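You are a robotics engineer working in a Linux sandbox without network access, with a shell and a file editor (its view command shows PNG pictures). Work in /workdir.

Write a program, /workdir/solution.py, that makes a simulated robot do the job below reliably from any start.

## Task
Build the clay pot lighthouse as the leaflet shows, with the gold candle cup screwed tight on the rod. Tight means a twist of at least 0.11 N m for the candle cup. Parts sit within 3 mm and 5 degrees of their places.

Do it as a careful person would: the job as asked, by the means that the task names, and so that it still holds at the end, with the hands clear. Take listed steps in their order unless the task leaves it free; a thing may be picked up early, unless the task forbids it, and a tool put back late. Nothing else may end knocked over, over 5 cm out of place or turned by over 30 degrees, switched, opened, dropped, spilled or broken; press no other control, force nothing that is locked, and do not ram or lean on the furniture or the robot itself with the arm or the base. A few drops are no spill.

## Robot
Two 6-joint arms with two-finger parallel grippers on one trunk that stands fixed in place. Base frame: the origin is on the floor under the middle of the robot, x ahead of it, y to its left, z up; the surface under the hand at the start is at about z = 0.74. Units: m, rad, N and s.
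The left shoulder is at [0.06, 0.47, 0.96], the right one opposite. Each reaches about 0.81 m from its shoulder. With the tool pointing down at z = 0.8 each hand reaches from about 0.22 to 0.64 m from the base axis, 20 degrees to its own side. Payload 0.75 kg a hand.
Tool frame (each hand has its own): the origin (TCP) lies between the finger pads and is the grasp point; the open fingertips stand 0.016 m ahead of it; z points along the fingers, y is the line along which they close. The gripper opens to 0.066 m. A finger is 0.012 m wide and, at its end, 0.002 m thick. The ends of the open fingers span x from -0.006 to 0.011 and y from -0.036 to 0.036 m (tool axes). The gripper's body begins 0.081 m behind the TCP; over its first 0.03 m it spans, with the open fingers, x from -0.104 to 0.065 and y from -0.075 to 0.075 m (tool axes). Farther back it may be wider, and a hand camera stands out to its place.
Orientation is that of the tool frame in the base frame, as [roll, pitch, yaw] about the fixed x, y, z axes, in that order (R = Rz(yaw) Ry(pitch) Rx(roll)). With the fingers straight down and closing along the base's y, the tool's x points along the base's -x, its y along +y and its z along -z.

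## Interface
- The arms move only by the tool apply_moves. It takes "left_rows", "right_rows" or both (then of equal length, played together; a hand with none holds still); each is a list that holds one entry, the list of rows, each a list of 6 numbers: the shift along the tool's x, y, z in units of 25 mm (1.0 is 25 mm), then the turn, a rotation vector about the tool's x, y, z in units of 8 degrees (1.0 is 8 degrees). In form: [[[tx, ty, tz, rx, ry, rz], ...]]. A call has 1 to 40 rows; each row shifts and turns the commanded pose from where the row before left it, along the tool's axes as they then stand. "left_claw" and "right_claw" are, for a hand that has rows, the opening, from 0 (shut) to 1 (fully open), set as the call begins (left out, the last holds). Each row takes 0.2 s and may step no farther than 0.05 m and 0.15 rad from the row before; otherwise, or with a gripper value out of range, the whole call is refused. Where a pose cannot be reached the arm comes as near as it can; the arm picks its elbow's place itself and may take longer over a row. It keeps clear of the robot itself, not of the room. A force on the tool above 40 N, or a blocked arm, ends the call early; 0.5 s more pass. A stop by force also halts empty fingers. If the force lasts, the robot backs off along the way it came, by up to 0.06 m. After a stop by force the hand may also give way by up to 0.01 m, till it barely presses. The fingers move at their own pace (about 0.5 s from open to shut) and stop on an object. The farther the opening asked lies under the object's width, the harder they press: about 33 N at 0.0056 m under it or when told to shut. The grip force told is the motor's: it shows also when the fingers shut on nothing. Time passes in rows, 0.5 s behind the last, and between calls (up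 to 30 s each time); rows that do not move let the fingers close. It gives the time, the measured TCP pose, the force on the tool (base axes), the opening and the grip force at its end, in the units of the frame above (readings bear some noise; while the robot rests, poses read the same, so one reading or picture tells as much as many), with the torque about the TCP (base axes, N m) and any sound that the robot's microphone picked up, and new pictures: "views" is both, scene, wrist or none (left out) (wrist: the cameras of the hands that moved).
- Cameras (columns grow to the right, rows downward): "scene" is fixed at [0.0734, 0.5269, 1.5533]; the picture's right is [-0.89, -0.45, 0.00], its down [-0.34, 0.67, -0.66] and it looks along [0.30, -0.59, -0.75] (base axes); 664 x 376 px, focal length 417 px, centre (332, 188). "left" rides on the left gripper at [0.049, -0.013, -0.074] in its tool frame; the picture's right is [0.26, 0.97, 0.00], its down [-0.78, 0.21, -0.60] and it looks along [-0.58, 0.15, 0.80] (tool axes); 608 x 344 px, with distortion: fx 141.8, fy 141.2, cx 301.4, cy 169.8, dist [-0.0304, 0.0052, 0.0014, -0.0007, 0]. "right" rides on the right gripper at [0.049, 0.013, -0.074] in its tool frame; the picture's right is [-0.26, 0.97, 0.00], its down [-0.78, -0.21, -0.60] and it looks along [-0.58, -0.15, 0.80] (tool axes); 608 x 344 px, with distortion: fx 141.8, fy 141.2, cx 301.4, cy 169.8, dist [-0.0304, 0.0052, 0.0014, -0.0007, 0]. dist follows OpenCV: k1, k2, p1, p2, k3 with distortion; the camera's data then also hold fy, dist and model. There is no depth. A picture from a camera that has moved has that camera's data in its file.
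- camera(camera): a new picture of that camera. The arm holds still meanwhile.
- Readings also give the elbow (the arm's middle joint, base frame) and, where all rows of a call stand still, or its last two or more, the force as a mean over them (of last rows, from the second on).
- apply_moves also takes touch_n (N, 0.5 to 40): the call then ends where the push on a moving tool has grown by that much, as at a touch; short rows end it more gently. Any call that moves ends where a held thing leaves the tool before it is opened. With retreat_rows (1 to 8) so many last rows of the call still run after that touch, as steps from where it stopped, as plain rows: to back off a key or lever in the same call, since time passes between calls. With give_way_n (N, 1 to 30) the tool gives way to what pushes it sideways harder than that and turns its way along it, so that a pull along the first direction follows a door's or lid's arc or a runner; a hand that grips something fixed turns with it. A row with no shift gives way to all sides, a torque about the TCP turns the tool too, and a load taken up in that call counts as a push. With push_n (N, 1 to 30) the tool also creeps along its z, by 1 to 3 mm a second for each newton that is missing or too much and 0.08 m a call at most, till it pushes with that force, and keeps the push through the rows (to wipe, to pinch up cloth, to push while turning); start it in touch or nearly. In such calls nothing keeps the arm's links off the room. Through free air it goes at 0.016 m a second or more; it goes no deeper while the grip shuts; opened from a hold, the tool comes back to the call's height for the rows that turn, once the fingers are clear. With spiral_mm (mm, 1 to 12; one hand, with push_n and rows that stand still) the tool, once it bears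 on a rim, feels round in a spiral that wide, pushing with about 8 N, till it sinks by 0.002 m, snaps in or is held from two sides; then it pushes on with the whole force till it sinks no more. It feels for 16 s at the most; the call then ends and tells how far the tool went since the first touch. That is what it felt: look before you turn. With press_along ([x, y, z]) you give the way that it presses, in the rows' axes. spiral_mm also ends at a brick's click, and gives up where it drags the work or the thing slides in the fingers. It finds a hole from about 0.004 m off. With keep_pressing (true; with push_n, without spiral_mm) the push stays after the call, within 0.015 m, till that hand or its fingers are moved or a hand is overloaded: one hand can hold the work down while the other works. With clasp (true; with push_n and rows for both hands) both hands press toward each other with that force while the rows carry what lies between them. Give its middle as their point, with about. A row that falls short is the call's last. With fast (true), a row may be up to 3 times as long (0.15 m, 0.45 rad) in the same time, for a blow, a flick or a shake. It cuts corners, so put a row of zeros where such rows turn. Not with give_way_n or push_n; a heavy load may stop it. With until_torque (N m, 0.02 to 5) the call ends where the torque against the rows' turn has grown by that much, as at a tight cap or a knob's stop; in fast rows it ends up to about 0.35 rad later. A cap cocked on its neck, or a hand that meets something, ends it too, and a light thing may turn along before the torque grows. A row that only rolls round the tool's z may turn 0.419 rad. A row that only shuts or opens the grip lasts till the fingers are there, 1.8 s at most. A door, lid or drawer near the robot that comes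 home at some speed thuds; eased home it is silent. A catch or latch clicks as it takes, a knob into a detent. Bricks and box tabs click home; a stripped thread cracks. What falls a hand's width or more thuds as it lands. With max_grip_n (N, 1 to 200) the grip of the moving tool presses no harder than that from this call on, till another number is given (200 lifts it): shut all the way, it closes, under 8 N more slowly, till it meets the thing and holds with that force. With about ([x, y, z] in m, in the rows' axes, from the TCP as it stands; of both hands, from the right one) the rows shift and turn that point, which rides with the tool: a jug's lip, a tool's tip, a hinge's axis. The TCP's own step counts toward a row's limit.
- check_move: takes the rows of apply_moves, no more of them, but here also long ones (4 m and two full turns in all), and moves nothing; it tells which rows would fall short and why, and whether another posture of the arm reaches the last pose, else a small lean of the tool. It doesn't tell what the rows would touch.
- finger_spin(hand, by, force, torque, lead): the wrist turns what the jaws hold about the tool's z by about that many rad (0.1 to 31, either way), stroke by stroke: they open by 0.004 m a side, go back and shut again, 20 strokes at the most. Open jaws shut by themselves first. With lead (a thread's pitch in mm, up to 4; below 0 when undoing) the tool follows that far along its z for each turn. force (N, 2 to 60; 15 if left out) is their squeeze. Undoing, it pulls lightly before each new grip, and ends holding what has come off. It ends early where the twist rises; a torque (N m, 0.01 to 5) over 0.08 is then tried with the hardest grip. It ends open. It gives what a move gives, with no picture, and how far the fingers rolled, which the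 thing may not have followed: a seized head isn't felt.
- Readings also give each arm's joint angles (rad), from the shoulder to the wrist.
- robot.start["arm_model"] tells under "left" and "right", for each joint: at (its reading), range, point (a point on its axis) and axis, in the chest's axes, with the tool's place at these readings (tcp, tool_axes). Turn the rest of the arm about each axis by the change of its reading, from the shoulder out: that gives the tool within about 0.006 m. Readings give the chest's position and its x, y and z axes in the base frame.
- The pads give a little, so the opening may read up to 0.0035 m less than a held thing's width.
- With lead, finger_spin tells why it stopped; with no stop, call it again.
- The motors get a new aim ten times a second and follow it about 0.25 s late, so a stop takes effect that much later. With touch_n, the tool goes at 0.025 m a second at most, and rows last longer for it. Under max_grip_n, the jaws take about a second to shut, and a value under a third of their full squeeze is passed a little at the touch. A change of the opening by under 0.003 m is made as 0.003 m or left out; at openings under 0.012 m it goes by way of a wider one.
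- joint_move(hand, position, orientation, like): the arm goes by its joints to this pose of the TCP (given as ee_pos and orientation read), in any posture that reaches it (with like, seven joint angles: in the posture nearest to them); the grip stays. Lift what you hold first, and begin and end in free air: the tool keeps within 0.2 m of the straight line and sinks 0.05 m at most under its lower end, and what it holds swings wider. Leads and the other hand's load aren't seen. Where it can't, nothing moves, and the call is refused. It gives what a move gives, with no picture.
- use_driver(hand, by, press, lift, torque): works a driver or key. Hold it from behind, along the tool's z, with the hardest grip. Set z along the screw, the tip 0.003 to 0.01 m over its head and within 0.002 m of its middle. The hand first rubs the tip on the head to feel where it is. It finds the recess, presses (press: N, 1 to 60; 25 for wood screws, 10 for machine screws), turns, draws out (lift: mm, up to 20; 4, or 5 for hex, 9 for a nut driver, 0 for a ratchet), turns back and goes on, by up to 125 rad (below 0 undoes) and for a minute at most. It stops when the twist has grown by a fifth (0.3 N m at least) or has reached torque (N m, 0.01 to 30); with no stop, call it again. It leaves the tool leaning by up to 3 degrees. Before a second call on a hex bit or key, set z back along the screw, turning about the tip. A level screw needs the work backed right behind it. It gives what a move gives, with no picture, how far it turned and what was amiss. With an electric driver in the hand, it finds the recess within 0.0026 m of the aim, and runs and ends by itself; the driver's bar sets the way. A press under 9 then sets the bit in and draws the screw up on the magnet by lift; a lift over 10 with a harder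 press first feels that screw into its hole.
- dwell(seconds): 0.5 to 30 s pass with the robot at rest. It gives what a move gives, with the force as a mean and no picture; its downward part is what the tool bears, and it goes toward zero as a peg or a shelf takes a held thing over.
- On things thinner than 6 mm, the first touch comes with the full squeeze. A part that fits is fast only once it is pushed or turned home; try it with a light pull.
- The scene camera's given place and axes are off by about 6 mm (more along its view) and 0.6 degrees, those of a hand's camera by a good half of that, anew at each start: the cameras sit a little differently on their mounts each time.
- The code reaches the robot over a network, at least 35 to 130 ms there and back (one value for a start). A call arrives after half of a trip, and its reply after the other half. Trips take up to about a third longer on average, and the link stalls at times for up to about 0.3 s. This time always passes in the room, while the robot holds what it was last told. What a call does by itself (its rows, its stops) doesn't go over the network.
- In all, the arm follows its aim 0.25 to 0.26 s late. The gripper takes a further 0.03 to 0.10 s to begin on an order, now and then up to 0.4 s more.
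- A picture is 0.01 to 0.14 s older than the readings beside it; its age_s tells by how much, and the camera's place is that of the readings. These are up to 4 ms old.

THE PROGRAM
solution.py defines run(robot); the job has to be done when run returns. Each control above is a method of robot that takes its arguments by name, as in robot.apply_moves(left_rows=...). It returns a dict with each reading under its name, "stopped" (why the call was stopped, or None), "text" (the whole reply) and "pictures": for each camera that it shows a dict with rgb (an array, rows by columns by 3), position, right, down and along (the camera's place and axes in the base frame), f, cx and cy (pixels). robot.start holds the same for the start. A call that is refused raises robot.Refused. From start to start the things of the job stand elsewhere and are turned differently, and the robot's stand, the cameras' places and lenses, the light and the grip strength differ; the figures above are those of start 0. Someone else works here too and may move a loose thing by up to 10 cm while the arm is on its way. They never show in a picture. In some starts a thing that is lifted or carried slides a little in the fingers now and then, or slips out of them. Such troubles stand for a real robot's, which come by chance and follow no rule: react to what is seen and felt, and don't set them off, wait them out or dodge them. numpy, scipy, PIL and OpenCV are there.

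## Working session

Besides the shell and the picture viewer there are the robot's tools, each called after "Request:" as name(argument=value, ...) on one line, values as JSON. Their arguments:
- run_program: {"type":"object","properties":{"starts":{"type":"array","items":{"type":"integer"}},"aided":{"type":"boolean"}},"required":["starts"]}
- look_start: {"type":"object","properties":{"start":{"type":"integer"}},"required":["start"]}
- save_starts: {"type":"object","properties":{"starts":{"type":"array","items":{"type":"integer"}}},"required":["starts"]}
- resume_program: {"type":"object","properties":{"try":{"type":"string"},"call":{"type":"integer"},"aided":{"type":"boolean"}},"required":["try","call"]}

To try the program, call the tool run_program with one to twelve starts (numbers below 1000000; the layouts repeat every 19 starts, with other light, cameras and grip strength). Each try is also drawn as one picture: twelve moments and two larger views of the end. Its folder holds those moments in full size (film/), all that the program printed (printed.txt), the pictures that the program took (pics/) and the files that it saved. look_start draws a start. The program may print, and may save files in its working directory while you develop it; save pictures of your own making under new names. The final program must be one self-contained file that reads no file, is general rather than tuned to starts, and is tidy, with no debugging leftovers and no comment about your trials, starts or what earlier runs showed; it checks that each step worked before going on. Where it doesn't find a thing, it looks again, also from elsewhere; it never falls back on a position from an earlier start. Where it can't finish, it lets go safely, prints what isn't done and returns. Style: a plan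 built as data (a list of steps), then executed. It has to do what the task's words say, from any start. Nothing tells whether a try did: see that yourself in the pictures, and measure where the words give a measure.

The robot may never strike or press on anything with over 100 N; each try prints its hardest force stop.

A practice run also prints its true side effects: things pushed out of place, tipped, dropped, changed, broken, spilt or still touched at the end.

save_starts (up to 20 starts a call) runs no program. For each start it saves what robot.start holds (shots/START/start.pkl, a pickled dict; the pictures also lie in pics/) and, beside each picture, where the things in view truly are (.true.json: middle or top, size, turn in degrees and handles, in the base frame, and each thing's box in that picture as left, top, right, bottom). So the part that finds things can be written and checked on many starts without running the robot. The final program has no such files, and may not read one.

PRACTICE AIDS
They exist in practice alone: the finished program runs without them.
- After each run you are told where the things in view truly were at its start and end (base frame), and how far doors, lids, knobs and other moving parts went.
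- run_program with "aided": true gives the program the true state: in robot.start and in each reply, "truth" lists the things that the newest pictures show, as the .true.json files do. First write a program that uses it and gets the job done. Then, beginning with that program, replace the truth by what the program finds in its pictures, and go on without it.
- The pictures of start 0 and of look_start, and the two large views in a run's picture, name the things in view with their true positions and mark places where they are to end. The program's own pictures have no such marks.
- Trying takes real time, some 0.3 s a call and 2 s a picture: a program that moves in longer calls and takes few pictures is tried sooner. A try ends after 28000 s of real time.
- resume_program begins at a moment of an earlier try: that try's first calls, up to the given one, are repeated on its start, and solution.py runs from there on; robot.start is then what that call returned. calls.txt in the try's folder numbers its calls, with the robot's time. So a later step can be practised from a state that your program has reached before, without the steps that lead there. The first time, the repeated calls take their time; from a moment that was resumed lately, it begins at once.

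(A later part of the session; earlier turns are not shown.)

```bash
cd /workdir && cat src/i_build.py src/j_run.py
```

```text
# ---------------------------------------------------------------- doing the steps

@dataclass
class Fit:
    """Where a part goes, in mm: its mouth has to pass the gate on the part that guides it, and its foot
    comes to rest at the seat over the base's foot. Play is how far it usually is off the axis then.
    A loose part has so much room there that the hand has to centre it. Overlook is by how many
    degrees the other hand watches from above."""
    part: str
    guide: str
    gate: float
    mouth: float
    seat: float
    play: float
    loose: bool = False
    overlook: float = 0


# For each round of looking about: how far ahead and how far to their own sides the left and right hands go.
STATIONS = [((0.31, 0.28), (0.31, 0.10)), ((0.42, 0.30), (0.42, 0.10)),
            ((0.42, 0.10), (0.42, 0.36)), ((0.31, 0.10), (0.31, 0.36))]
# Offsets by which a part that is blocked at its gate is aimed, one after the other.
PECKS = [np.zeros(3)] * 2 + [r * MM * heading(k * np.pi / 3 + r) for r in (0.9, 1.7) for k in (0, 2, 4, 1, 3, 5)]
HOVER = 6 * MM
# How far a held part may swing in the fingers between two looks, and when it has met something.
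SWAY, KNOCK = 1.2 * DEG, 4 * DEG
ROLL_RANGE = 2.66
# Twists as the wrist reads them, its own friction included: the cup bears on its seat, is tight, needs no more.
BITE_TWIST, TIGHT_TWIST, FULL_TWIST = 0.11, 0.165, 0.23


def has_slipped(thing):
    return thing.holder.width < (thing.grip.width - 3) * MM * 0.7


class Builder:
    def __init__(self, robot):
        self.driver = Driver(robot)
        self.arms = self.driver.arms
        self.world = World(self.arms)
        self.things = self.world.things
        self.first_pictures = robot.start["pictures"]
        self.shots, self.views, self.turned, self.tight = [], {}, 0.0, False

    # Looking

    def shoot(self, arms):
        """New pictures of these hands, each with its arm and the readings of both."""
        pictures = self.driver.pictures(arms)
        return [(arm, pictures[arm.name], [(hand.q, hand.width) for hand in self.arms]) for arm in arms]

    def look(self, arms, things=None):
        """Follows things in new pictures of these hands. Gives those that were seen."""
        self.shots, self.views, seen = self.shoot(arms), {}, set()
        for arm in arms:
            for thing in self.world.held(arm):
                self.world.unsettle(thing, SWAY)
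        for arm, picture, _ in self.shots:
            view = self.views[arm.name] = self.world.open_view(picture, arm)
            seen |= follow(self.world, view, things or self.world.known())
        return seen

    def visit(self, arm, ahead, aside):
        room = Room(self.world, arm)
        for height, lean in itertools.product((0.98, 1.03, 1.08), (ahead * 70 - 14, 22)):
            q = arm.solve(Pose(np.array([ahead, -aside * arm.sign, height]), tool_axes(0, lean * DEG)))
            if q is not None and room.gap(q) > 0.03:
                return self.travel(arm, q)

    def survey(self):
        """Finds every thing whose place isn't known, looking again from elsewhere and for any posture."""
        for offset in (0, 0.05, -0.04):
            missing = [thing for thing in self.things.values() if thing.pose is None and not thing.built]
            if not missing:
                return
            shots = []
            for stations in STATIONS:
                for arm, (ahead, aside) in sorted(zip(self.arms, stations), key=lambda entry: -entry[1][1]):
                    self.visit(arm, ahead + offset / 2, aside + offset)
                shots += self.shoot(self.arms)
            if self.world.board is None:
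                for arm in self.arms:
                    own = [picture for eye, picture, _ in shots if eye is arm]
                    calibrate_mount(arm, [self.first_pictures[arm.name], *own])
            map_out(self.world, shots)
            for thing in missing:
                thing.upset |= thing.pose is None and offset != 0
        missing = [thing.name for thing in self.things.values() if thing.pose is None]
        if missing:
            raise Halt("nowhere in sight: " + ", ".join(missing))

    def inspect(self, thing):
        """Looks at an upset thing from nearby and from several sides to learn how it lies;
        once more if it turns up away from where it was sought."""
        for _ in range(2):
            shots, target = [], thing.middle()
            for arm in self.arms:
                self.park(self.world.other(arm))
                for aside in (-40, 40):
                    with contextlib.suppress(Blocked):
                        self.travel(arm, lookout(self.world, arm, target, None, 45, aside))
                        self.look([arm], [other for other in self.world.known() if other is not thing])
                        shots += self.shots
            if shots:
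                self.world.forget(thing)
                map_out(self.world, shots)
            if thing.pose is None:
                self.lose(thing, "is not where it was")
            if length(thing.middle() - target) < 0.05:
                return

    def lose(self, thing, reason, upset=True):
        self.world.forget(thing)
        thing.upset |= upset
        raise Halt(f"the {thing.name} {reason}")

    # Moving

    def travel(self, arm, goal, **options):
        q = arm.solve(goal) if isinstance(goal, Pose) else goal
        route = None if q is None else Room(self.world, arm).route(q)
        if route is None:
            raise Blocked(f"the {arm.name} arm finds no way")
        self.driver.sweep(arm, route, 0.07 if self.world.held(arm) else 0.11, **options)

    def park(self, arm):
        pose = Pose(np.array([0.33, -0.36 * arm.sign, 1.02]), tool_axes(0, 8 * DEG))
        if length(arm.true_pose().p - pose.p) > 0.03:
            self.travel(arm, pose)

    def withdraw(self, arm):
        """Draws open fingers back from what stands between them."""
        pose = arm.true_pose()
        back = -pose.axis * 0.05
        for way in (back, back - 0.02 * heading(arm.bearing(pose.p)), back / 2):
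            if arm.solve(pose.shifted(way)) is not None:
                return self.driver.glide(arm, pose.shifted(way), claw=FULL_OPENING)

    def close_in(self, arm, goal, sideways=1 * MM, upways=1.2 * MM):
        self.driver.glide(arm, goal, 0.006)
        self.driver.trim(arm, arm.true_pose()(FINGERTIPS), goal(FINGERTIPS), sideways, upways)

    # Taking up and setting down

    def approach(self, thing, way):
        """Brings the open hand over a thing. Tells whether it still lies as it did when the way was chosen."""
        arm, planned = way.arm, thing.pose
        self.park(self.world.other(arm))
        self.travel(arm, way.tool(pick_stands(thing, planned)[1]), claw=FULL_OPENING)
        seen = thing in self.look([arm])
        if not seen or not thing.upset and self.world.on_edge(thing.shape, thing.middle()):
            seen = refind(self.world, self.views[arm.name], thing) or seen
        if not seen:
            self.lose(thing, "is not where it was", upset=False)
        return self.still_suits(thing, way, planned)

    def still_suits(self, thing, way, planned):
        room = Room(self.world, way.arm, skip=[thing])
        return (length(thing.pose.p - planned.p) < 0.03 and angle(thing.pose.axis, planned.axis) < 12 * DEG
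                and np.isfinite(comfort(room, [way.tool(thing.pose)], FULL_OPENING)))

    def pick(self, thing, way):
        """Takes a thing up. Tells whether it did; if not, the thing needs another way."""
        if not self.approach(thing, way):
            return False
        arm, grip, planned = way.arm, thing.grip, thing.pose
        for rise in (headroom(thing, planned) + 0.012, 0):
            before = thing.pose
            self.close_in(arm, way.tool(thing.pose).shifted(rise * UP), upways=(3 if rise else 1.2) * MM)
            self.look([arm], None if rise else [thing])
            nudged = not rise and length(thing.pose.p - before.p) > 5 * MM
            if thing.missed or nudged or not self.still_suits(thing, way, planned):
                self.withdraw(arm)
                return False
        self.driver.trim(arm, arm.true_pose()(FINGERTIPS), way.tool(thing.pose)(FINGERTIPS), 1 * MM, 1.5 * MM)
        self.driver.claw(arm, 0, max_grip_n=grip.force)
        if abs(arm.width - grip.width * MM) > 5 * MM:
            raise Halt(f"the fingers missed the {thing.name}")
        pose, aloft = thing.pose, self.world.on_tower(thing, thing.pose)
        self.world.put(thing, pose, spread(1.5 * MM, 3 * DEG), arm)
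        if aloft:
            self.lift_off(thing)
        elif thing is self.world.base:
            self.lift(arm, way.tool(pose.shifted(0.02 * UP)))
        else:
            self.lift(arm, way.tool(pick_stands(thing, pose)[1]))
        self.check_hold(thing)
        return True

    def lift(self, arm, goal):
        """Raises a load, allowing for its weight where the arm falls short."""
        for _ in range(3):
            self.driver.glide(arm, goal, 0.008)
            if arm.true_pose().p[2] > goal.p[2] - 8 * MM:
                return
            arm.burden += min((arm.command() - arm.q - arm.lag(arm.q, -np.ones(6)))[1], 0)

    def lift_off(self, thing):
        """Draws a held thing up off the tower in short steps, righting it on the way.
        At the end of its reach the arm rises by its shoulder alone."""
        arm = thing.holder
        grip = arm.true_pose()(FINGERTIPS)
        for _ in range(12):
            if thing.where()(thing.shape.hull)[:, 2].min() > self.world.top() + 0.02:
                return
            tool, turn = arm.true_pose(), rotvec(swing(thing.where().axis, UP))
            R = rot(turn * min(1, 8 * DEG / max(length(turn), 1e-6))) @ tool.R
            path = arm.line(Pose(np.r_[grip[:2], tool(FINGERTIPS)[2] + 0.02] - R @ FINGERTIPS, R), 0.004)
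            self.driver.follow(arm, path or joint_line(arm.q, arm.q - 0.03 * SHOULDER, 0.01))

    def check_hold(self, thing, arms=(), things=None):
        """Looks at a held thing and halts if it has left the fingers."""
        self.look([thing.holder, *arms], things)
        if has_slipped(thing):
            raise Halt(f"the {thing.name} slipped out of the fingers")

    def carrying(self, thing, foot, axes):
        """The pose of the tool at which its load has that foot and these axes."""
        return Pose(foot, axes) @ grasp_in_hand(thing)

    def placing(self, thing, stands):
        way = Planner(self.world, thing).place(thing.holder, grasp_in_hand(thing), stands)
        if not np.isfinite(way.score):
            raise Halt(f"the {thing.name} cannot be set down as it is held")
        return way.axes

    def lower(self, thing, foot, axes):
        """Lowers a held thing straight down till its foot is at a point, or goes no farther."""
        arm = thing.holder
        for _ in range(8):
            height = thing.point(0)[2]
            goal = max(height - 0.03, foot[2] + 0.01) if height > foot[2] + 0.016 else foot[2]
            step = 0.004 if goal > foot[2] else 0.002
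            self.driver.glide(arm, self.carrying(thing, np.r_[foot[:2], goal], axes), step)
            if goal == foot[2] or thing.point(0)[2] > height - 1 * MM:
                break
        self.driver.dip(arm, lambda: thing.point(0), foot[2] + 0.5 * MM, foot[2] + 4 * MM)

    def release(self, thing):
        arm, pose = thing.holder, thing.where()
        arm.burden = 0.0
        self.driver.relax(arm)
        self.driver.claw(arm, arm.width + RELEASE)
        self.world.put(thing, pose, spread(2 * MM, 2 * DEG))

    def set_down(self, thing, place):
        """Carries a thing to a place on the board. The base is heavy for an outstretched arm, so it stays low."""
        arm, spot = thing.holder, place.p
        stands = pick_stands(thing, place)
        axes = self.placing(thing, stands)
        if thing is not self.world.base or max(crowding(self.world, spot).values(), default=0) > 0.01:
            self.travel(arm, self.carrying(thing, stands[1].p, axes))
            self.check_hold(thing)
        q = arm.solve(self.carrying(thing, spot, axes))
        if q is None or Room(self.world, arm).gaps(q, arm.width)[0] < 3 * MM:
            raise Halt("something is in the way")
        self.driver.glide(arm, self.carrying(thing, spot + 0.014 * UP, axes), 0.008)
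        self.check_hold(thing)
        self.lower(thing, spot - 1 * MM * UP, axes)
        self.release(thing)
        thing.upset = place.axis[2] < 0.99
        self.world.lay(thing, place, 2.5 * MM)
        self.withdraw(arm)
        if thing not in self.look([arm]):
            self.lose(thing, "does not lie where it was set down")

    def put_aside(self, thing, stands=None, shunned=()):
        """Moves a thing to a free place on the board. Where no hand gets at it, a neighbour goes first."""
        world = self.world
        pick, place = Planner(world, thing).aside(stands, shunned)
        if pick is None and thing.holder:
            raise Halt(f"the {thing.name} finds no place")
        mover, near = thing, [other for other in world.known() if other not in world.tower() + [thing]
                              and not other.holder and distances(other.middle(), thing.middle()) < 0.14]
        while pick is None and near:
            mover = min(near, key=lambda other: distances(other.middle(), thing.middle()))
            near.remove(mover)
            pick, place = Planner(world, mover).aside(None, [thing.middle(), *shunned])
        if pick is None:
            self.lose(thing, "cannot be reached", upset=False)
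        if mover.holder or self.pick(mover, pick):
            self.set_down(mover, place)

    def fetch(self, thing, stands):
        """Ends with the thing in a hand that can take it through the stands, if need be by way of a free place."""
        for _ in range(8):
            if thing.upset and not thing.holder:
                self.inspect(thing)
            planner = Planner(self.world, thing)
            if thing.holder:
                if np.isfinite(planner.place(thing.holder, grasp_in_hand(thing), stands()).score):
                    return
            else:
                score, pick = planner.transfer(planner.picks(thing.pose), stands())
                if score > 0.9:
                    self.pick(thing, pick)
                    continue
            self.put_aside(thing, stands())
        raise Halt(f"the {thing.name} could not be taken up")

    # The steps

    def site(self):
        """Puts the base where a hand can turn the cup from straight above."""
        world, base = self.world, self.world.base
        if len(world.tower()) > 1:
            return
        for _ in range(8):
            if not base.holder and min(distances(base.pose.p, arm.shoulder) for arm in self.arms) < UPRIGHT_REACH:
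                return
            for thing in world.known():
                if thing.holder and thing is not base:
                    self.put_aside(thing)
            site = choose_site(world)
            crowd = [thing for thing, lack in crowding(world, site).items() if lack > 0]
            if crowd and not base.holder:
                self.put_aside(crowd[0], shunned=[site, (site + base.pose.p) / 2])
            else:
                self.fetch(base, lambda: pick_stands(base, upright(site)))
                self.set_down(base, upright(site))
        raise Halt("the base finds no place")

    def watch(self, arm, target, postures, overlook=0):
        """Brings a hand's camera beside the tower, clear of the other arm's postures."""
        before = self.world.base.pose.p
        self.travel(arm, lookout(self.world, arm, target, postures, overlook))
        if not self.look([arm]) & set(self.world.tower()):
            self.lose(self.world.base, "is not in sight", upset=False)
        if length(self.world.base.pose.p - before) > 0.015:
            raise Halt("the tower has moved")

    def mount(self, fit):
        world, thing, guide = self.world, self.things[fit.part], self.things[fit.guide]
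        if thing.built or self.has_fallen_home(fit):
            return

        def stands():
            above = np.r_[world.base.pose.p[:2], world.top() + 0.028]
            return [upright(world.base.point(fit.seat * MM)), upright(above)]

        self.fetch(thing, stands)
        arm, watcher = thing.holder, world.other(thing.holder)
        axes = self.placing(thing, stands())
        postures = [arm.solve(self.carrying(thing, stand.p, axes)) for stand in stands()]
        self.travel(arm, postures[1])
        self.watch(watcher, guide.point((fit.gate - fit.mouth / 2) * MM), postures, fit.overlook)
        self.check_hold(thing, [watcher])
        self.enter(thing, fit, axes)
        if fit.loose:
            self.centre(thing, fit)
        else:
            with contextlib.suppress(Halt):
                self.lower(thing, self.aim_point(fit, fit.seat * MM), axes)
        self.release(thing)
        self.withdraw(arm)
        if not self.is_seated(fit, watcher):
            raise Halt(f"the {thing.name} does not sit at its place")

    def aim_point(self, fit, height):
        """The point at a height on which a part is aimed: on its guide's axis, or near it toward the rod's."""
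        on_rod, on_guide = self.world.base.point(height), self.things[fit.guide].point(fit.gate * MM)
        return np.r_[on_guide[:2] + (on_rod - on_guide)[:2] * (0.7 if fit.loose else 0), on_rod[2]]

    def enter(self, thing, fit, axes):
        """Gets the mouth of a held part past its gate: aims by both cameras, dips, and aims anew if blocked."""
        arm, driver, world = thing.holder, self.driver, self.world
        near = [thing] + world.tower()

        def gate():
            return self.aim_point(fit, self.things[fit.guide].point(fit.gate * MM)[2] - world.base.pose.p[2])

        def mouth():
            return thing.point(fit.mouth * MM)

        def fall():
            way = arm.point_jacobian(mouth())[:, 1]
            return way / -way[2]

        depth = min(5 * MM, 0.55 * (gate()[2] - world.base.point((fit.seat + fit.mouth) * MM)[2]))
        for hover in (0.02, 0.008):
            if mouth()[2] > gate()[2] + hover + 3 * MM:
                driver.glide(arm, self.carrying(thing, gate() + (hover - fit.mouth * MM) * UP, axes), 0.005)
                if hover > 0.01:
                    self.check_hold(thing, [world.other(arm)], near)
        for peck in PECKS:
            driver.relax(arm)
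            for looks in range(3):
                self.check_hold(thing, [world.other(arm)], near)
                height = mouth()[2] - gate()[2]
                goal = gate() + peck - fall() * (height if 3 * MM < height < 10 * MM else HOVER)
                if angle(thing.where().axis, UP) > 3.5 * DEG:
                    driver.glide(arm, self.carrying(thing, goal - fit.mouth * MM * UP, axes), 0.003)
                elif length(goal - mouth()) < 0.5 * fit.play * MM + looks * 0.15 * MM:
                    break
                driver.trim(arm, mouth(), goal, 0.5 * fit.play * MM, 2.5 * MM)
            driver.dip(arm, mouth, gate()[2] - depth, gate()[2] + 2.5 * MM)
            if mouth()[2] < gate()[2] - depth / 3:
                self.check_hold(thing, [world.other(arm)], near)
                if mouth()[2] < gate()[2] - depth + 1 * MM:
                    return
            driver.trim(arm, mouth(), mouth() - fall() * (gate()[2] + HOVER - mouth()[2]), 2 * MM, 2 * MM)
            world.loosen(world.tower(), np.array([1, 1, 0]) * MM)
            world.unsettle(thing, KNOCK)
        raise Halt(f"the {thing.name} does not go onto the {fit.guide}")

    def centre(self, thing, fit):
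        """Brings a held part onto the rod's axis, just over its seat."""
        arm = thing.holder
        for tries in range(6):
            goal = self.world.base.point((fit.seat + 1.5) * MM)
            error = goal - thing.point(0)
            if length(error[:2]) < (0.8 + 0.15 * tries) * MM and error[2] > -2.5 * MM:
                return
            self.driver.trim(arm, thing.point(0), goal, 0.6 * MM, 1.3 * MM)
            self.check_hold(thing, [self.world.other(arm)], [thing] + self.world.tower())

    def is_seated(self, fit, watcher):
        """Looks from the side whether a part sits level at its place, and counts it to the tower if so."""
        world, thing = self.world, self.things[fit.part]
        world.loosen(world.tower(), np.array([1.5, 1.5, 0]) * MM)
        for part in world.tower()[1:]:
            world.loosen([part], np.array([0.3, 0.3, 0.1]) * MM, 0.2 * DEG)
        world.put(thing, upright(world.base.point(fit.seat * MM)), spread(np.array([2.5, 2.5, 1]) * MM, 0.7 * DEG))
        thing.seat = fit.seat * MM
        self.look([world.other(watcher)], world.tower())
        seen = thing in self.look([watcher], world.tower())
        thing.upset = not seen or thing.upset and not shows_paint(self.views[watcher.name], thing)
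        off = thing.middle() - world.base.point(fit.seat * MM + thing.shape.height / 2)
        if thing.upset or length(off[:2]) > (2.2 if fit.loose else 5) * MM or not -3 * MM < off[2] < 1.8 * MM:
            thing.seat = None
            return False
        world.tie(thing, fit.seat * MM, fit.play * MM)
        return True

    def has_fallen_home(self, fit):
        """Looks from both sides whether a part that was lost over the tower sits at its place."""
        world, thing = self.world, self.things[fit.part]
        pose = thing.pose
        if thing.holder or not thing.upset or not world.on_tower(thing, pose):
            return False
        for watcher in self.arms:
            self.park(world.other(watcher))
            self.travel(watcher, lookout(world, watcher, world.base.point(fit.seat * MM), None, fit.overlook))
            self.look([watcher], world.tower())
            if self.is_seated(fit, watcher):
                return True
            thing.upset = True
        world.lay(thing, pose, 0.01)
        return False

    def centre_on(self, arm, cup, height):
        """Brings the axis about which the open hand rolls onto that of the cup, its fingertips to a height."""
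        for _ in range(5):
            if not self.look(self.arms, self.world.tower()):
                self.lose(self.world.base, "is not in sight", upset=False)
            goal, flange = np.r_[cup.pose.p[:2], self.world.base.pose.p[2] + height], arm.flange()
            tip = flange(FINGERTIPS * UP)
            if angle(flange.axis, -UP) > 1.5 * DEG:
                upend = Pose(goal, swing(flange.axis, -UP)) @ Pose(-tip, np.eye(3))
                self.driver.glide(arm, upend @ arm.true_pose(), 0.003)
                tip = arm.flange()(FINGERTIPS * UP)
            elif length((goal - tip)[:2]) < 1.2 * MM and abs((goal - tip)[2]) < 2.5 * MM:
                return
            self.driver.trim(arm, tip, goal, 0.7 * MM, 1.5 * MM)

    def stroke(self, arm, cup, height):
        """Grips the cup and turns it clockwise as far as the wrist goes. Once the cup bites, the hand presses
        more and more, so that the base keeps its hold on the board. Gives the twist that the cup has borne."""
        driver, world = self.driver, self.world
        driver.roll(arm, -ROLL_RANGE)
        self.centre_on(arm, cup, height)
        driver.relax(arm)
        driver.claw(arm, 0, max_grip_n=25)
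        if abs(arm.width - cup.grip.width * MM) > 3 * MM:
            raise Halt("the fingers missed the cup")
        command, roll, twists, bites = arm.command(), -ROLL_RANGE, [0, 0, 0], 0
        while (roll < ROLL_RANGE - 0.1 and bites < 14 and np.mean(twists[-2:]) < FULL_TWIST
               and arm.flange()(FINGERTIPS * UP)[2] > world.base.pose.p[2] + height - 5 * MM):
            bites += twists[-1] > BITE_TWIST
            roll += 0.14 if twists[-1] > BITE_TWIST else 0.28
            driver.play(arm, [np.r_[command[:5], arm.sign * roll] + SHOULDER * (0.015 + 0.003 * bites)])
            twists.append(arm.twist)
        self.turned += roll + ROLL_RANGE
        driver.relax(arm)
        driver.claw(arm, FULL_OPENING)
        world.loosen([cup], np.array([0.1, 0.1, 1]) * MM, 0.1 * DEG)
        world.loosen(world.tower(), np.array([2, 2, 0]) * MM)
        self.look(self.arms, world.tower())
        if np.mean(twists[-2:]) >= FULL_TWIST:
            return np.mean(twists[-2:])
        return np.mean(twists[-4:]) if bites >= 8 else 0

    def screw(self, fit):
        if self.tight:
            return
        world, cup = self.world, self.things[fit.part]
        arm = min(self.arms, key=lambda arm: distances(cup.pose.p, arm.shoulder))
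        way = Way(0, arm, grasp_of(cup, 0), rot_z(arm.bearing(cup.pose.p)))
        self.park(world.other(arm))
        self.travel(arm, way.tool(upright(cup.pose.p + 0.035 * UP)), claw=FULL_OPENING)
        q = arm.solve(way.tool(upright(world.base.point(fit.seat * MM))))
        self.watch(world.other(arm), cup.pose.p, [np.r_[q[:5], roll] for roll in np.linspace(-3, 3, 13)])
        self.look([arm], world.tower())
        self.close_in(arm, way.tool(upright(cup.pose.p)), 2 * MM, 2 * MM)
        for _ in range(14):
            twist = self.stroke(arm, cup, (fit.seat + 16.5) * MM)
            down = self.turned > 5 * 2 * np.pi or cup.pose.p[2] < world.base.point((fit.seat + 2.5) * MM)[2]
            if down and twist > TIGHT_TWIST:
                break
        else:
            raise Halt("the cup does not get tight")
        world.tie(cup, fit.seat * MM, fit.play * MM)
        self.withdraw(arm)
        self.tight = True
        print(f"The cup is tight, the wrist reads {twist:.2f} N m.")

    def finish(self):
        for arm in self.arms:
            self.park(arm)

    def recover(self, halt):
        """Gets both hands into free air after a step has halted, and looks for what is missing nearby."""
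        world = self.world
        for arm in self.arms:
            if arm.adrift:
                self.driver.anchor(arm)
            for thing in world.held(arm):
                pose = thing.where()
                if has_slipped(thing) or "left the tool" in str(halt):
                    world.forget(thing)
                    thing.upset, arm.burden = True, 0.0
                    if world.on_tower(thing, pose):
                        world.lay(thing, pose, 0.01)
                elif world.on_tower(thing, pose):
                    self.lift_off(thing)
            if not world.held(arm):
                self.driver.relax(arm)
                self.driver.claw(arm, FULL_OPENING)
                if world.base.pose is None or Room(world, arm).gap(arm.q) < 0.03:
                    self.withdraw(arm)
        missing = [thing for thing in self.things.values() if thing.pose is None and thing.upset]
        if missing and world.board is not None:
            self.look(self.arms)
            for thing in missing:
                if not any(refind(world, view, thing, FAIR_MARK + 0.25) for view in self.views.values()):
                    world.forget(thing)

    def give_up(self):
        """Sets down what the hands hold and draws them back, as far as that can be done."""
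        for arm in self.arms:
                for thing in self.world.held(arm):
                    self.put_aside(thing)
                self.park(arm)


# ---------------------------------------------------------------- the plan

ROD_TOP = 161.5
PLAN = [
    ("find the parts", Builder.survey),
    ("set up the base", Builder.site),
    ("put on the red pot", Builder.mount, Fit("red", "base", ROD_TOP, 52.5, 20, 0.9)),
    ("put on the white pot", Builder.mount, Fit("white", "base", ROD_TOP, 44.5, 68, 0.9)),
    ("put on the blue pot", Builder.mount, Fit("blue", "base", ROD_TOP, 36.5, 108, 0.9)),
    ("put on the saucer", Builder.mount, Fit("saucer", "base", ROD_TOP, 0, 148, 0.7)),
    ("start the cup on the rod", Builder.mount, Fit("cup", "base", ROD_TOP, 0, 158, 0.6)),
    ("screw the cup tight", Builder.screw, Fit("cup", "base", ROD_TOP, 0, 152, 0.3)),
    ("put the candle in the cup", Builder.mount, Fit("candle", "cup", 23.3, 0, 168.5, 0.9, overlook=18)),
    ("put the tube over the candle", Builder.mount, Fit("tube", "cup", 23.3, 0, 152, 1.2)),
    ("put the roof on the tube", Builder.mount, Fit("roof", "tube", 61.2, 0, 205.7, 1.5, loose=True)),
    ("draw the hands back", Builder.finish),
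]
ATTEMPTS = 6


def run(robot):
    """Works through the plan. After a halt it begins anew; a step that is done already passes at once."""
    builder, halts, halt = Builder(robot), Counter(), None
    pending = PLAN
    while max(halts.values(), default=0) < ATTEMPTS:
        try:
            if halt:
                builder.recover(halt)
            for number, (_, action, *arguments) in enumerate(PLAN):
                pending = PLAN[number:]
                action(builder, *arguments)
            print("The lighthouse is built.")
            return
        except Exception as trouble:
            halt = trouble
            halts[pending[0][0]] += 1
            print(f"Could not {pending[0][0]}: {halt}")
        builder.recover(halt)
    builder.give_up()
    print("Not done:", "; ".join(step[0] for step in pending))
```

```bash
cd /workdir && cat src/h_plan.py; cat dev/x_common.py dev/x_dev.py; cat tmp/opt.py
```

```text
# ---------------------------------------------------------------- choosing grasps and places

LEANS = np.array([0, 5, 10, 15, 20, 25, 30, 36]) * DEG
ALL_LEANS = np.arange(-136, 137, 8) * DEG
PICK_TURNS = np.array([0, 15, -15, 30, -30, 50, -50, 70, -70, 90, -90, 115, -115]) * DEG
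ALL_TURNS = np.arange(-180, 180, 12) * DEG
PLACE_TURNS = PICK_TURNS[:7]
RELEASE = 0.016
UPRIGHT_REACH = 0.55


@dataclass
class Way:
    """An arm, its tool's pose in a part's frame, and the axes of that frame where the part stands."""
    score: float = -np.inf
    arm: Arm = None
    grasp: Pose = None
    axes: np.ndarray = None

    def tool(self, stand):
        return Pose(stand.p, swing(self.axes[:, 2], stand.axis) @ self.axes) @ self.grasp


def grasp_of(thing, lean):
    """The planned grasp, by the middle of the fingertips. From the side they reach past the part's axis."""
    R, past = tool_axes(0, lean), max(abs(np.sin(lean)) - 0.6, 0) * 0.02
    return Pose(thing.grip.tip * MM * UP - R @ (FINGERTIPS - past * UP), R)


def grasp_in_hand(thing):
    grasp = thing.pose.inverse()
    return Pose(np.zeros(3), rot_z(np.arctan2(grasp.R[0, 1], grasp.R[1, 1]))) @ grasp


def comfort(room, poses, width):
    """How well an arm does at the worst of these poses, by its room to spare and its joints' range."""
    worst = np.inf
    for pose in poses:
        lean = angle(pose.axis, -UP)
        q = room.arm.solve(pose) if lean < 71 * DEG else None
        if q is None:
            return -np.inf
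        about, floor = room.gaps(q, width)
        if about < 2.5 * MM or floor < 0.8 * MM:
            return -np.inf
        slack = np.minimum(q - JOINT_LOW, JOINT_HIGH - q).min()
        strain = 0.25 * abs(q[3]) + 5 * max(lean - 58 * DEG, 0)
        worst = min(worst, min(about / 0.012, 1) + np.sqrt(min(slack / 0.4, 1)) - strain)
    return worst


def best_way(room, grasp, stands, turns, width):
    axes = upright(stands[0].p, stands[0].axis).R @ rot_z(room.arm.bearing(stands[0].p))
    ways = [Way(0, room.arm, grasp, axes @ rot_z(turn)) for turn in turns]
    for way, turn in zip(ways, turns):
        way.score = comfort(room, map(way.tool, stands), width) - 0.1 * abs(turn)
    return max(ways, key=lambda way: way.score)


def headroom(thing, pose):
    """How far the hand has to rise from its grasp to be over a thing."""
    return pose(thing.shape.hull)[:, 2].max() - pose([0, 0, thing.grip.tip * MM])[2]


def pick_stands(thing, pose):
    """A thing where it lies and where it is once lifted."""
    return [pose, pose.shifted(max(headroom(thing, pose) + 0.045, 0.07) * UP)]


class Planner:
    """Finds ways to take one thing up and to set it down."""

    def __init__(self, world, thing):
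        self.world, self.thing = world, thing
        self.rooms = {arm.name: Room(world, arm, postures=[], skip=[thing]) for arm in world.arms}

    def picks(self, pose, odd=False):
        """The ways to take the thing up: from its top or, if odd or if it is tilted, from all sides."""
        leans, turns = LEANS, PICK_TURNS
        if odd or angle(pose.axis, UP) > 25 * DEG:
            leans, turns = ALL_LEANS[abs(ALL_LEANS) < self.thing.grip.sweep * DEG], ALL_TURNS
        ways, stands = [], pick_stands(self.thing, pose)
        for room, lean in itertools.product(self.rooms.values(), leans):
            way = best_way(room, grasp_of(self.thing, lean), stands, turns, FULL_OPENING)
            way.score -= 0.5 * min(abs(lean - 15 * DEG), 60 * DEG)
            ways += [way] * bool(np.isfinite(way.score))
        return ways

    def place(self, arm, grasp, stands):
        """The best way to take the held thing through these stands. An odd grasp will do for the board only."""
        usual = -15 * DEG < np.arctan2(grasp.axis[0], -grasp.axis[2]) < 47 * DEG and stands[0].axis[2] > 0.9
        if not usual and self.world.on_tower(self.thing, stands[0]):
            return Way()
        width = min(self.thing.grip.width * MM + RELEASE, FULL_OPENING)
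        return best_way(self.rooms[arm.name], grasp, stands, PLACE_TURNS if usual else ALL_TURNS, width)

    def transfer(self, picks, stands):
        """The best of the picks after which the thing can be taken through these stands, and its score."""
        best = (-np.inf, None)
        for pick in picks:
            scores = pick.score, self.place(pick.arm, pick.grasp, stands).score
            best = max(best, (0.6 * min(scores) + 0.2 * sum(scores), pick), key=lambda entry: entry[0])
        return best

    def free_spots(self, shunned=()):
        """Spots on the board with room for the thing and a hand, those that both arms reach best first."""
        world, radius = self.world, self.thing.shape.radius
        spots = board_grid(world, radius + 0.02, 0.02)
        room = np.full(len(spots), 0.06)
        for other in world.known():
            if other is not self.thing and not other.holder:
                need = 0.09 if other is world.base else other.shape.radius + 0.02
                room = np.minimum(room, distances(spots, other.middle()) - radius - need)
        for p in shunned:
            room = np.minimum(room, distances(spots, p) - radius - 0.1)
        reach = np.max([distances(spots, arm.shoulder) for arm in world.arms], 0)
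        order = [i for i in np.argsort(reach - 2 * room) if room[i] > 0]
        kept = []
        for i in order:
            if all(length(spots[i] - spot) > 0.035 for spot in kept):
                kept.append(spots[i])
        return kept

    def relay(self, picks, stands, shunned):
        """A pick and a place to stand the thing on, from which it can be taken on through the stands."""
        best = (-np.inf, None, None)
        for place in map(upright, self.free_spots(shunned)):
            score, pick = self.transfer(picks, pick_stands(self.thing, place))
            if stands and score > best[0]:
                score = min(score, self.transfer(self.picks(place), stands)[0])
            best = max(best, (score, pick, place), key=lambda entry: entry[0])
            if best[0] > 1.5:
                break
        return best

    def halfway(self, picks, shunned):
        """A pick and a way to lay the thing on its side, from which it can then be stood up."""
        best, thing = (-np.inf, None, None), self.thing
        for spot in self.free_spots(shunned)[:8]:
            for azimuth in np.arange(12) * np.pi / 6:
                place = thing.shape.resting(spot, tilted(thing.grip.side * DEG, heading(azimuth)))
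                score, pick = self.transfer(picks, pick_stands(thing, place))
                if score > best[0]:
                    onward = self.transfer(self.picks(place), pick_stands(thing, upright(spot)))[0]
                    best = max(best, (min(score, onward), pick, place), key=lambda entry: entry[0])
            if best[0] > 1.2:
                break
        return best

    def aside(self, stands, shunned):
        """A pick and a free place: one where the thing stands ready, where it stands at all, or where it lies."""
        thing = self.thing
        if thing.holder:
            picks = [Way(2, thing.holder, grasp_in_hand(thing))]
        else:
            picks = self.picks(thing.pose, thing.upset) or self.picks(thing.pose, odd=True)
        for onward in (stands, None)[not stands:]:
            _, pick, place = self.relay(picks, onward, shunned)
            if pick:
                return pick, place
        return self.halfway(picks, shunned)[1:]


def board_grid(world, margin, step):
    """Points on the free stretch of the board, that far from its edges, the leaflet and the robot's stand."""
    xs = np.arange(margin - BOARD_HALF[0], LEAFLET_FOOT - margin, step)
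    ys = np.arange(margin - BOARD_HALF[1], BOARD_HALF[1] - margin, step)
    points = world.board(np.array([(x, y, 0) for x in xs for y in ys]))
    return points[points[:, 0] > 0.225 + margin]


def crowding(world, sites):
    """For each loose part, by how much it lies too near these sites of the base or the straight way there."""
    start, lacks = world.base.where().p, {}
    ways = (sites - start) * [1, 1, 0]
    for thing in world.known():
        if thing not in world.tower() and not thing.holder:
            p, need = thing.middle(), thing.shape.radius + 0.078
            share = np.clip(ways @ (p - start) / (distances(sites, start) ** 2 + 1e-9), 0, 1)
            passing = distances(start + share[..., None] * ways, p)
            blocks = passing < min(need - 0.008, distances(start, p) - 2 * MM)
            lacks[thing] = need - np.where(blocks, passing, distances(sites, p))
    return lacks


def choose_site(world):
    """A place near the base's own at which a hand reaches the rod's top from straight above."""
    sites = board_grid(world, 0.072, 0.008)
    reach = np.array([distances(sites, arm.shoulder) for arm in world.arms])
    cost = (14 * distances(sites, world.base.where().p) + 30 * np.maximum(reach.min(0) - 0.515, 0)
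            + 15 * np.maximum(reach.max(0) - 0.61, 0))
    for lack in crowding(world, sites).values():
        cost += 1.0 * (lack > -3 * MM) + 15 * np.clip(lack + 0.03, 0, 0.03)
    return sites[np.argmin(cost + 100 * (reach.min(0) > UPRIGHT_REACH - 0.012))]


def lookout(world, arm, target, postures, overlook, aside=0):
    """Readings at which a hand's camera sees a point from the side, clear of the other arm's postures."""
    room, ahead = Room(world, arm, postures), np.array([-np.sin(44 * DEG), 0, np.cos(44 * DEG)])
    choices = itertools.product((0.19, 0.21, 0.235, 0.26, 0.3), (42, 35, 28, 20, 12), PLACE_TURNS[:5])
    for far, lean, turn in sorted(choices, key=lambda c: c[0] + 0.0015 * abs(46 - overlook - c[1]) + 0.04 * abs(c[2])):
        R = tool_axes(arm.bearing(target) + turn + aside * DEG, lean * DEG)
        q = arm.solve(Pose(target - R @ (arm.mount.p * [1, 0, 1] + far * ahead), R))
        if q is not None and room.gap(q) > 0.025:
            return q
    raise Blocked("there is no place to watch from")


# ======== development helpers
import pickle, time
np.set_printoptions(precision=3,suppress=True,linewidth=220)
SHORT={'lighthouse base':'base','large red pot':'red','medium white pot':'white','small blue pot':'blue','gallery saucer':'saucer','battery candle':'candle','lantern tube':'tube','lighthouse roof':'roof','candle cup':'cup','lighthouse project board':'board','lighthouse leaflet':'leaf'}
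class Spy:
    def __init__(s,robot):
        s.r=robot;s.start=robot.start;s.Refused=robot.Refused;s.log=[('start',{},robot.start)];s.T={};s.note(robot.start);s.f=open('stream.pkl','wb')
    def note(s,r):
        for t in r.get('truth',[]) or []:
            if t['name'] in SHORT: s.T[SHORT[t['name']]]=t
    def __getattr__(s,k):
        def f(**kw):
            r=getattr(s.r,k)(**kw);pickle.dump((k,kw,dict(r)),s.f);s.log.append((k,None,{'clock':r['clock']}));s.note(r)
            x={a:b for a,b in r.items() if not any(w in a for w in('_ee_pos','orientation','contact_force','moment','width','grasp_force','joint','elbow','chest','truth','pictures','text','clock','mean force','taken','stops so far','allow a turn')) and b}
            if x: print('   #',len(s.log)-1,k,x)
            return r
        return f
    def save(s):
        import os
        s.f.close();f=open('stream.pkl','rb');pickle.dump(s.log[:1]+[pickle.load(f) for _ in s.log[1:]],open('log.pkl','wb'));os.remove('stream.pkl')
def overlay(world,view,k=3,names=None):
    im=cv2.resize(view.raw[:,:,::-1].astype('u1'),None,fx=k,fy=k,interpolation=cv2.INTER_CUBIC)
    cs,_=cv2.findContours(cv2.resize(view.mask,None,fx=k,fy=k,interpolation=cv2.INTER_NEAREST),cv2.RETR_LIST,cv2.CHAIN_APPROX_SIMPLE);cv2.drawContours(im,cs,-1,(255,255,0),1)
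    for t in world.known():
        if names and t.name not in names: continue
        if angle(t.middle()-view.pose.p,view.pose.axis)>75*DEG: continue
        P,T,S=visible_outline(view,t.shape,world.seen_pose(view,t),world.blockers(view,t))
        for p,s in zip((view.project(P)+.5)*k-.5,S): cv2.circle(im,(int(round(p[0])),int(round(p[1]))),1 if k>2 else 0,(255,0,255) if s else (0,255,0),-1)
    return im


# ======== development wrapper
import base64, zlib, traceback, sys, builtins
_LOG=[]
def print(*a,**k):
    t=' '.join(map(str,a));_LOG.append(t)
    if t.startswith(('!!','Not done','The light','Trace')) and 'tool @' not in t: builtins.print(t)
_Builder=Builder
def short(v): return '['+' '.join('%.1f'%x for x in v)+']'
class DevBuilder(_Builder):
    rec=[]
    def n(s): return len(s.driver.robot.log)-1
    def look(s,arms,things=None):
        global track
        notes=[];real=track
        def spy(w,v,t,sh):
            sg=[];acc=w.accept
            def a2(v,t,g):
                ok=acc(v,t,g);sg.append(('+' if ok else '-')+('%.2f'%g.support if g else ''));return ok
            w.accept=a2
            try: r=real(w,v,t,sh)
            finally: del w.accept
            if sg: notes.append(f'{v.arm.name[0]}:{t.name[:3]}'+''.join(sg))
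            return r
        track=spy
        try: seen=_Builder.look(s,arms,things)
        finally: track=real
        W=s.world;T=s.driver.robot.T
        print(f'   look {s.n()} {sys._getframe(1).f_code.co_name}',' '.join(notes))
        for t in W.known():
            if t.holder and t.name in T:
                d=(t.middle()-W.base.middle())*1e3 if W.base.pose else np.zeros(3);tr=(np.array(T[t.name]['centre'])-T['base']['centre'])*1e3
                print(f'      {t.name} vs base est {short(d)} true {short(tr)} tilt {angle(t.where().axis,UP)/DEG:.1f}/{T[t.name]["tilt"]} inhand {short(t.pose.p*1e3)} {short(t.pose.axis*57.3)} w {t.holder.width}')
        for name,v in s.views.items():
            s.rec.append((s.n(),name,'',(v.pose.p,v.pose.R),{t.name:(W.seen_pose(v,t).p,t.where().R) for t in W.known()},np.packbits(v.mask)))
        return seen
    def pick(s,t,way):
        print(f'  pick {t.name} {way.arm.name} lean {angle(way.grasp.axis,-UP)/DEG:.0f} lam {np.arctan2(way.grasp.axis[0],-way.grasp.axis[2])/DEG:.0f} tool {angle(way.tool(t.pose).axis,-UP)/DEG:.0f} tilt {angle(t.pose.axis,UP)/DEG:.0f} q {way.arm.solve(way.tool(t.pose))} score {way.score:.2f} @{s.n()}');return _Builder.pick(s,t,way)
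    def set_down(s,t,spot):
        print(f'  set_down {t.name} {spot.p} tilt {angle(spot.axis,UP)/DEG:.0f} @{s.n()}');return _Builder.set_down(s,t,spot)
    def __init__(s,robot):
        _Builder.__init__(s,robot);D=s.driver;dip,trim=D.dip,D.trim
        def dip2(arm,point,h,f):
            p0=point();r=dip(arm,point,h,f);print(f'   dip {r} moved {short((point()-p0)*1e3)} left {(point()[2]-h)*1e3:.1f} @{s.n()}');return r
        play=D.play
        def play2(arm,cs,**k):
            play(arm,cs,**k)
            if sys._getframe(1).f_code.co_name=='stroke':
                if arm.twist>.09 and D.robot.T: D.pictures([s.world.other(arm)]);s.line(arm,'t')
                s.tw.append('%.0f'%(arm.twist*100))
        def trim2(arm,point,goal,*a):
            n=s.n();loc=arm.true_pose().inverse()(point);trim(arm,point,goal,*a)
            if s.n()>n: print(f'    trim {s.n()-n}x {short((goal-point)*1e3)} -> {short((goal-arm.true_pose()(loc))*1e3)}')
        D.dip,D.play,D.trim=dip2,play2,trim2
    def line(s,arm,tag):
        T=s.driver.robot.T;W=s.world;cup=s.things['cup']
        print('    turn',tag,'@%d'%s.n(),'q6 %.2f'%(arm.q[5]*arm.sign),'M %.2f'%arm.twist,'w',arm.width,'tip',short((arm.flange()([0,0,.016])-W.base.pose.p)*1e3),'tilt %.1f'%(angle(arm.flange().axis,-UP)/DEG),'est %.1f'%((cup.pose.p-W.base.pose.p)[2]*1e3),
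          *(('| rel',(T['cup']['yaw']-T['base']['yaw'])%360,T['cup']['foot_top_z'][0],'base',T['base']['yaw'],T['base']['centre'][:2],T['base']['tilt']) if T else ()))
    def stroke(s,arm,*a):
        s.tw=[];r=_Builder.stroke(s,arm,*a);print('    twists',' '.join(s.tw));s.line(arm,'end');return r
    def is_seated(s,fit,w):
        t,b=s.things[fit.part],s.world.base;tie=s.world.tie;o=[]
        def note(): o.append(short((t.middle()-b.point(fit.seat*MM+t.shape.height/2))*1e3)+' tilt %.1f'%(angle(t.pose.axis,b.pose.axis)/DEG))
        s.world.tie=lambda *a:(note(),tie(*a));r=_Builder.is_seated(s,fit,w);del s.world.tie;note();T=s.driver.robot.T
        print(f'  seated {r} {t.name} {o[0]} upset {t.upset}',*((short((np.array(T[t.name]['centre'])-T['base']['centre'])*1e3),T[t.name]['tilt']) if t.name in T else ()));return r
    def inspect(s,t):
        n=s.n()
        global map_out
        real=map_out
        def spy(W,shots):
            pickle.dump((t.name,s.dump(),[(a.name,p,r) for a,p,r in shots],[(a.q,a.width) for a in s.arms]),open(f'inspect{n}.pkl','wb'));real(W,shots)
        map_out=spy
        try: _Builder.inspect(s,t)
        finally:
            map_out=real
            T=s.driver.robot.T.get(t.name,{});b=t.pose and t.pose(t.shape.body)
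            print(f'  inspect {t.name} @{n}-{s.n()} true {T.get("centre")} tilt {T.get("tilt")}',*([f'est {t.middle()} tilt {angle(t.pose.axis,UP)/DEG:.0f}'] if t.pose else ['none']))
    def release(s,t):
        print(f'   release {t.name} foot {(t.point(0)[2]-BOARD_TOP)*1e3:.1f} true',s.driver.robot.T.get(t.name,{}).get('foot_top_z'),f'@{s.n()}');return _Builder.release(s,t)
    def report(s):
        T=s.driver.robot.T
        print('  truth',' '.join(f"{n}{short((np.array(T[n]['centre'])-T['base']['centre'])[:2]*1e3)}z{(T[n]['foot_top_z'][0]-.749)*1e3:.0f}t{T[n]['tilt']}" for n,t in s.things.items() if n in T and t.built),'| err',' '.join(f"{n[:3]}{length(t.middle()-T[n]['centre'])*1e3:.0f}" if t.pose else n+':none' for n,t in s.things.items() if n in T))
    def dump(s):
        W=s.world;P=lambda p:None if p is None else (p.p,p.R)
        return dict(cov=W.cov,board=P(W.board),arms=[(a.flaws,P(a.mount),P(a.aim),a.slack,a.shoulder) for a in s.arms],things={n:(P(t.pose),t.holder and t.holder.name,t.seat,t.upset) for n,t in s.things.items()},T=s.driver.robot.T,tight=s.tight)
def restore(robot,st):
    start=dict(robot.start);pic=dict(position=[0,0,0],right=[1,0,0],down=[0,1,0],along=[0,0,1])
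    start['pictures']={'left':pic,'right':pic};start['arm_model']={n:{'point':[0,a[4]-np.array(start['chest position'])]} for n,a in zip(('left','right'),st['arms'])}
    robot.start=start;b=DevBuilder(robot);W=b.world;P=lambda p:None if p is None else Pose(*p);W.cov=st['cov'];W.board=P(st['board']);robot.T.update(st['T'])
    for a,(f,m,aim,l,_) in zip(b.arms,st['arms']): a.flaws,a.mount,a.aim,a.slack=f,P(m),P(aim),float(np.sum(l))
    for n,(p,h,bu,u) in st['things'].items():
        t=W.things[n];t.pose,t.seat,t.upset=P(p),bu,u;t.holder=next((a for a in b.arms if a.name==h),None)
    b.tight=st['tight'];return b
_run=run
def run(robot):
    spy=Spy(robot);first=0;states={}
    key='%.1f'%robot.start['clock']
    if key in globals().get('STATES',{}):
        first,st,exp=pickle.loads(zlib.decompress(base64.b64decode(STATES[key])));b=restore(spy,st)
    else: b=DevBuilder(spy);exp=None
    try:
        pickle.dump(b.dump(),open('first.pkl','wb'))
        if exp: return globals()[exp](b)
        global Builder
        Builder=lambda robot:b
        for number,(title,action,*arguments) in enumerate(list(PLAN)):
            def step(b,*a,number=number,title=title,name=action.__name__):
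                if number>globals().get('LAST',99): return
                n=b.n();st=pickle.dumps(b.dump());k=len(_LOG);print(f'== {number} {title} @{n} t={spy.log[-1][2]["clock"]}')
                try: getattr(b,name)(*a)
                except Halt as e: print(f'!! {title}: {e} @{b.n()}');states.setdefault(number,(n,st));raise
                except Exception: print(traceback.format_exc());raise
                if b.n()==n: del _LOG[k:]
                else: states.setdefault(number,(n,st));b.report()
            PLAN[number]=(title,step,*arguments)
        _run(spy)
    except Exception: print(traceback.format_exc())
    finally:
        open('dev.txt','w').write('\n'.join(_LOG)+'\n');spy.save();pickle.dump(b.rec,open('views.pkl','wb'));pickle.dump(states,open('states.pkl','wb'))
ATTEMPTS=6
DROPS="saucer cup candle roof".split()
```

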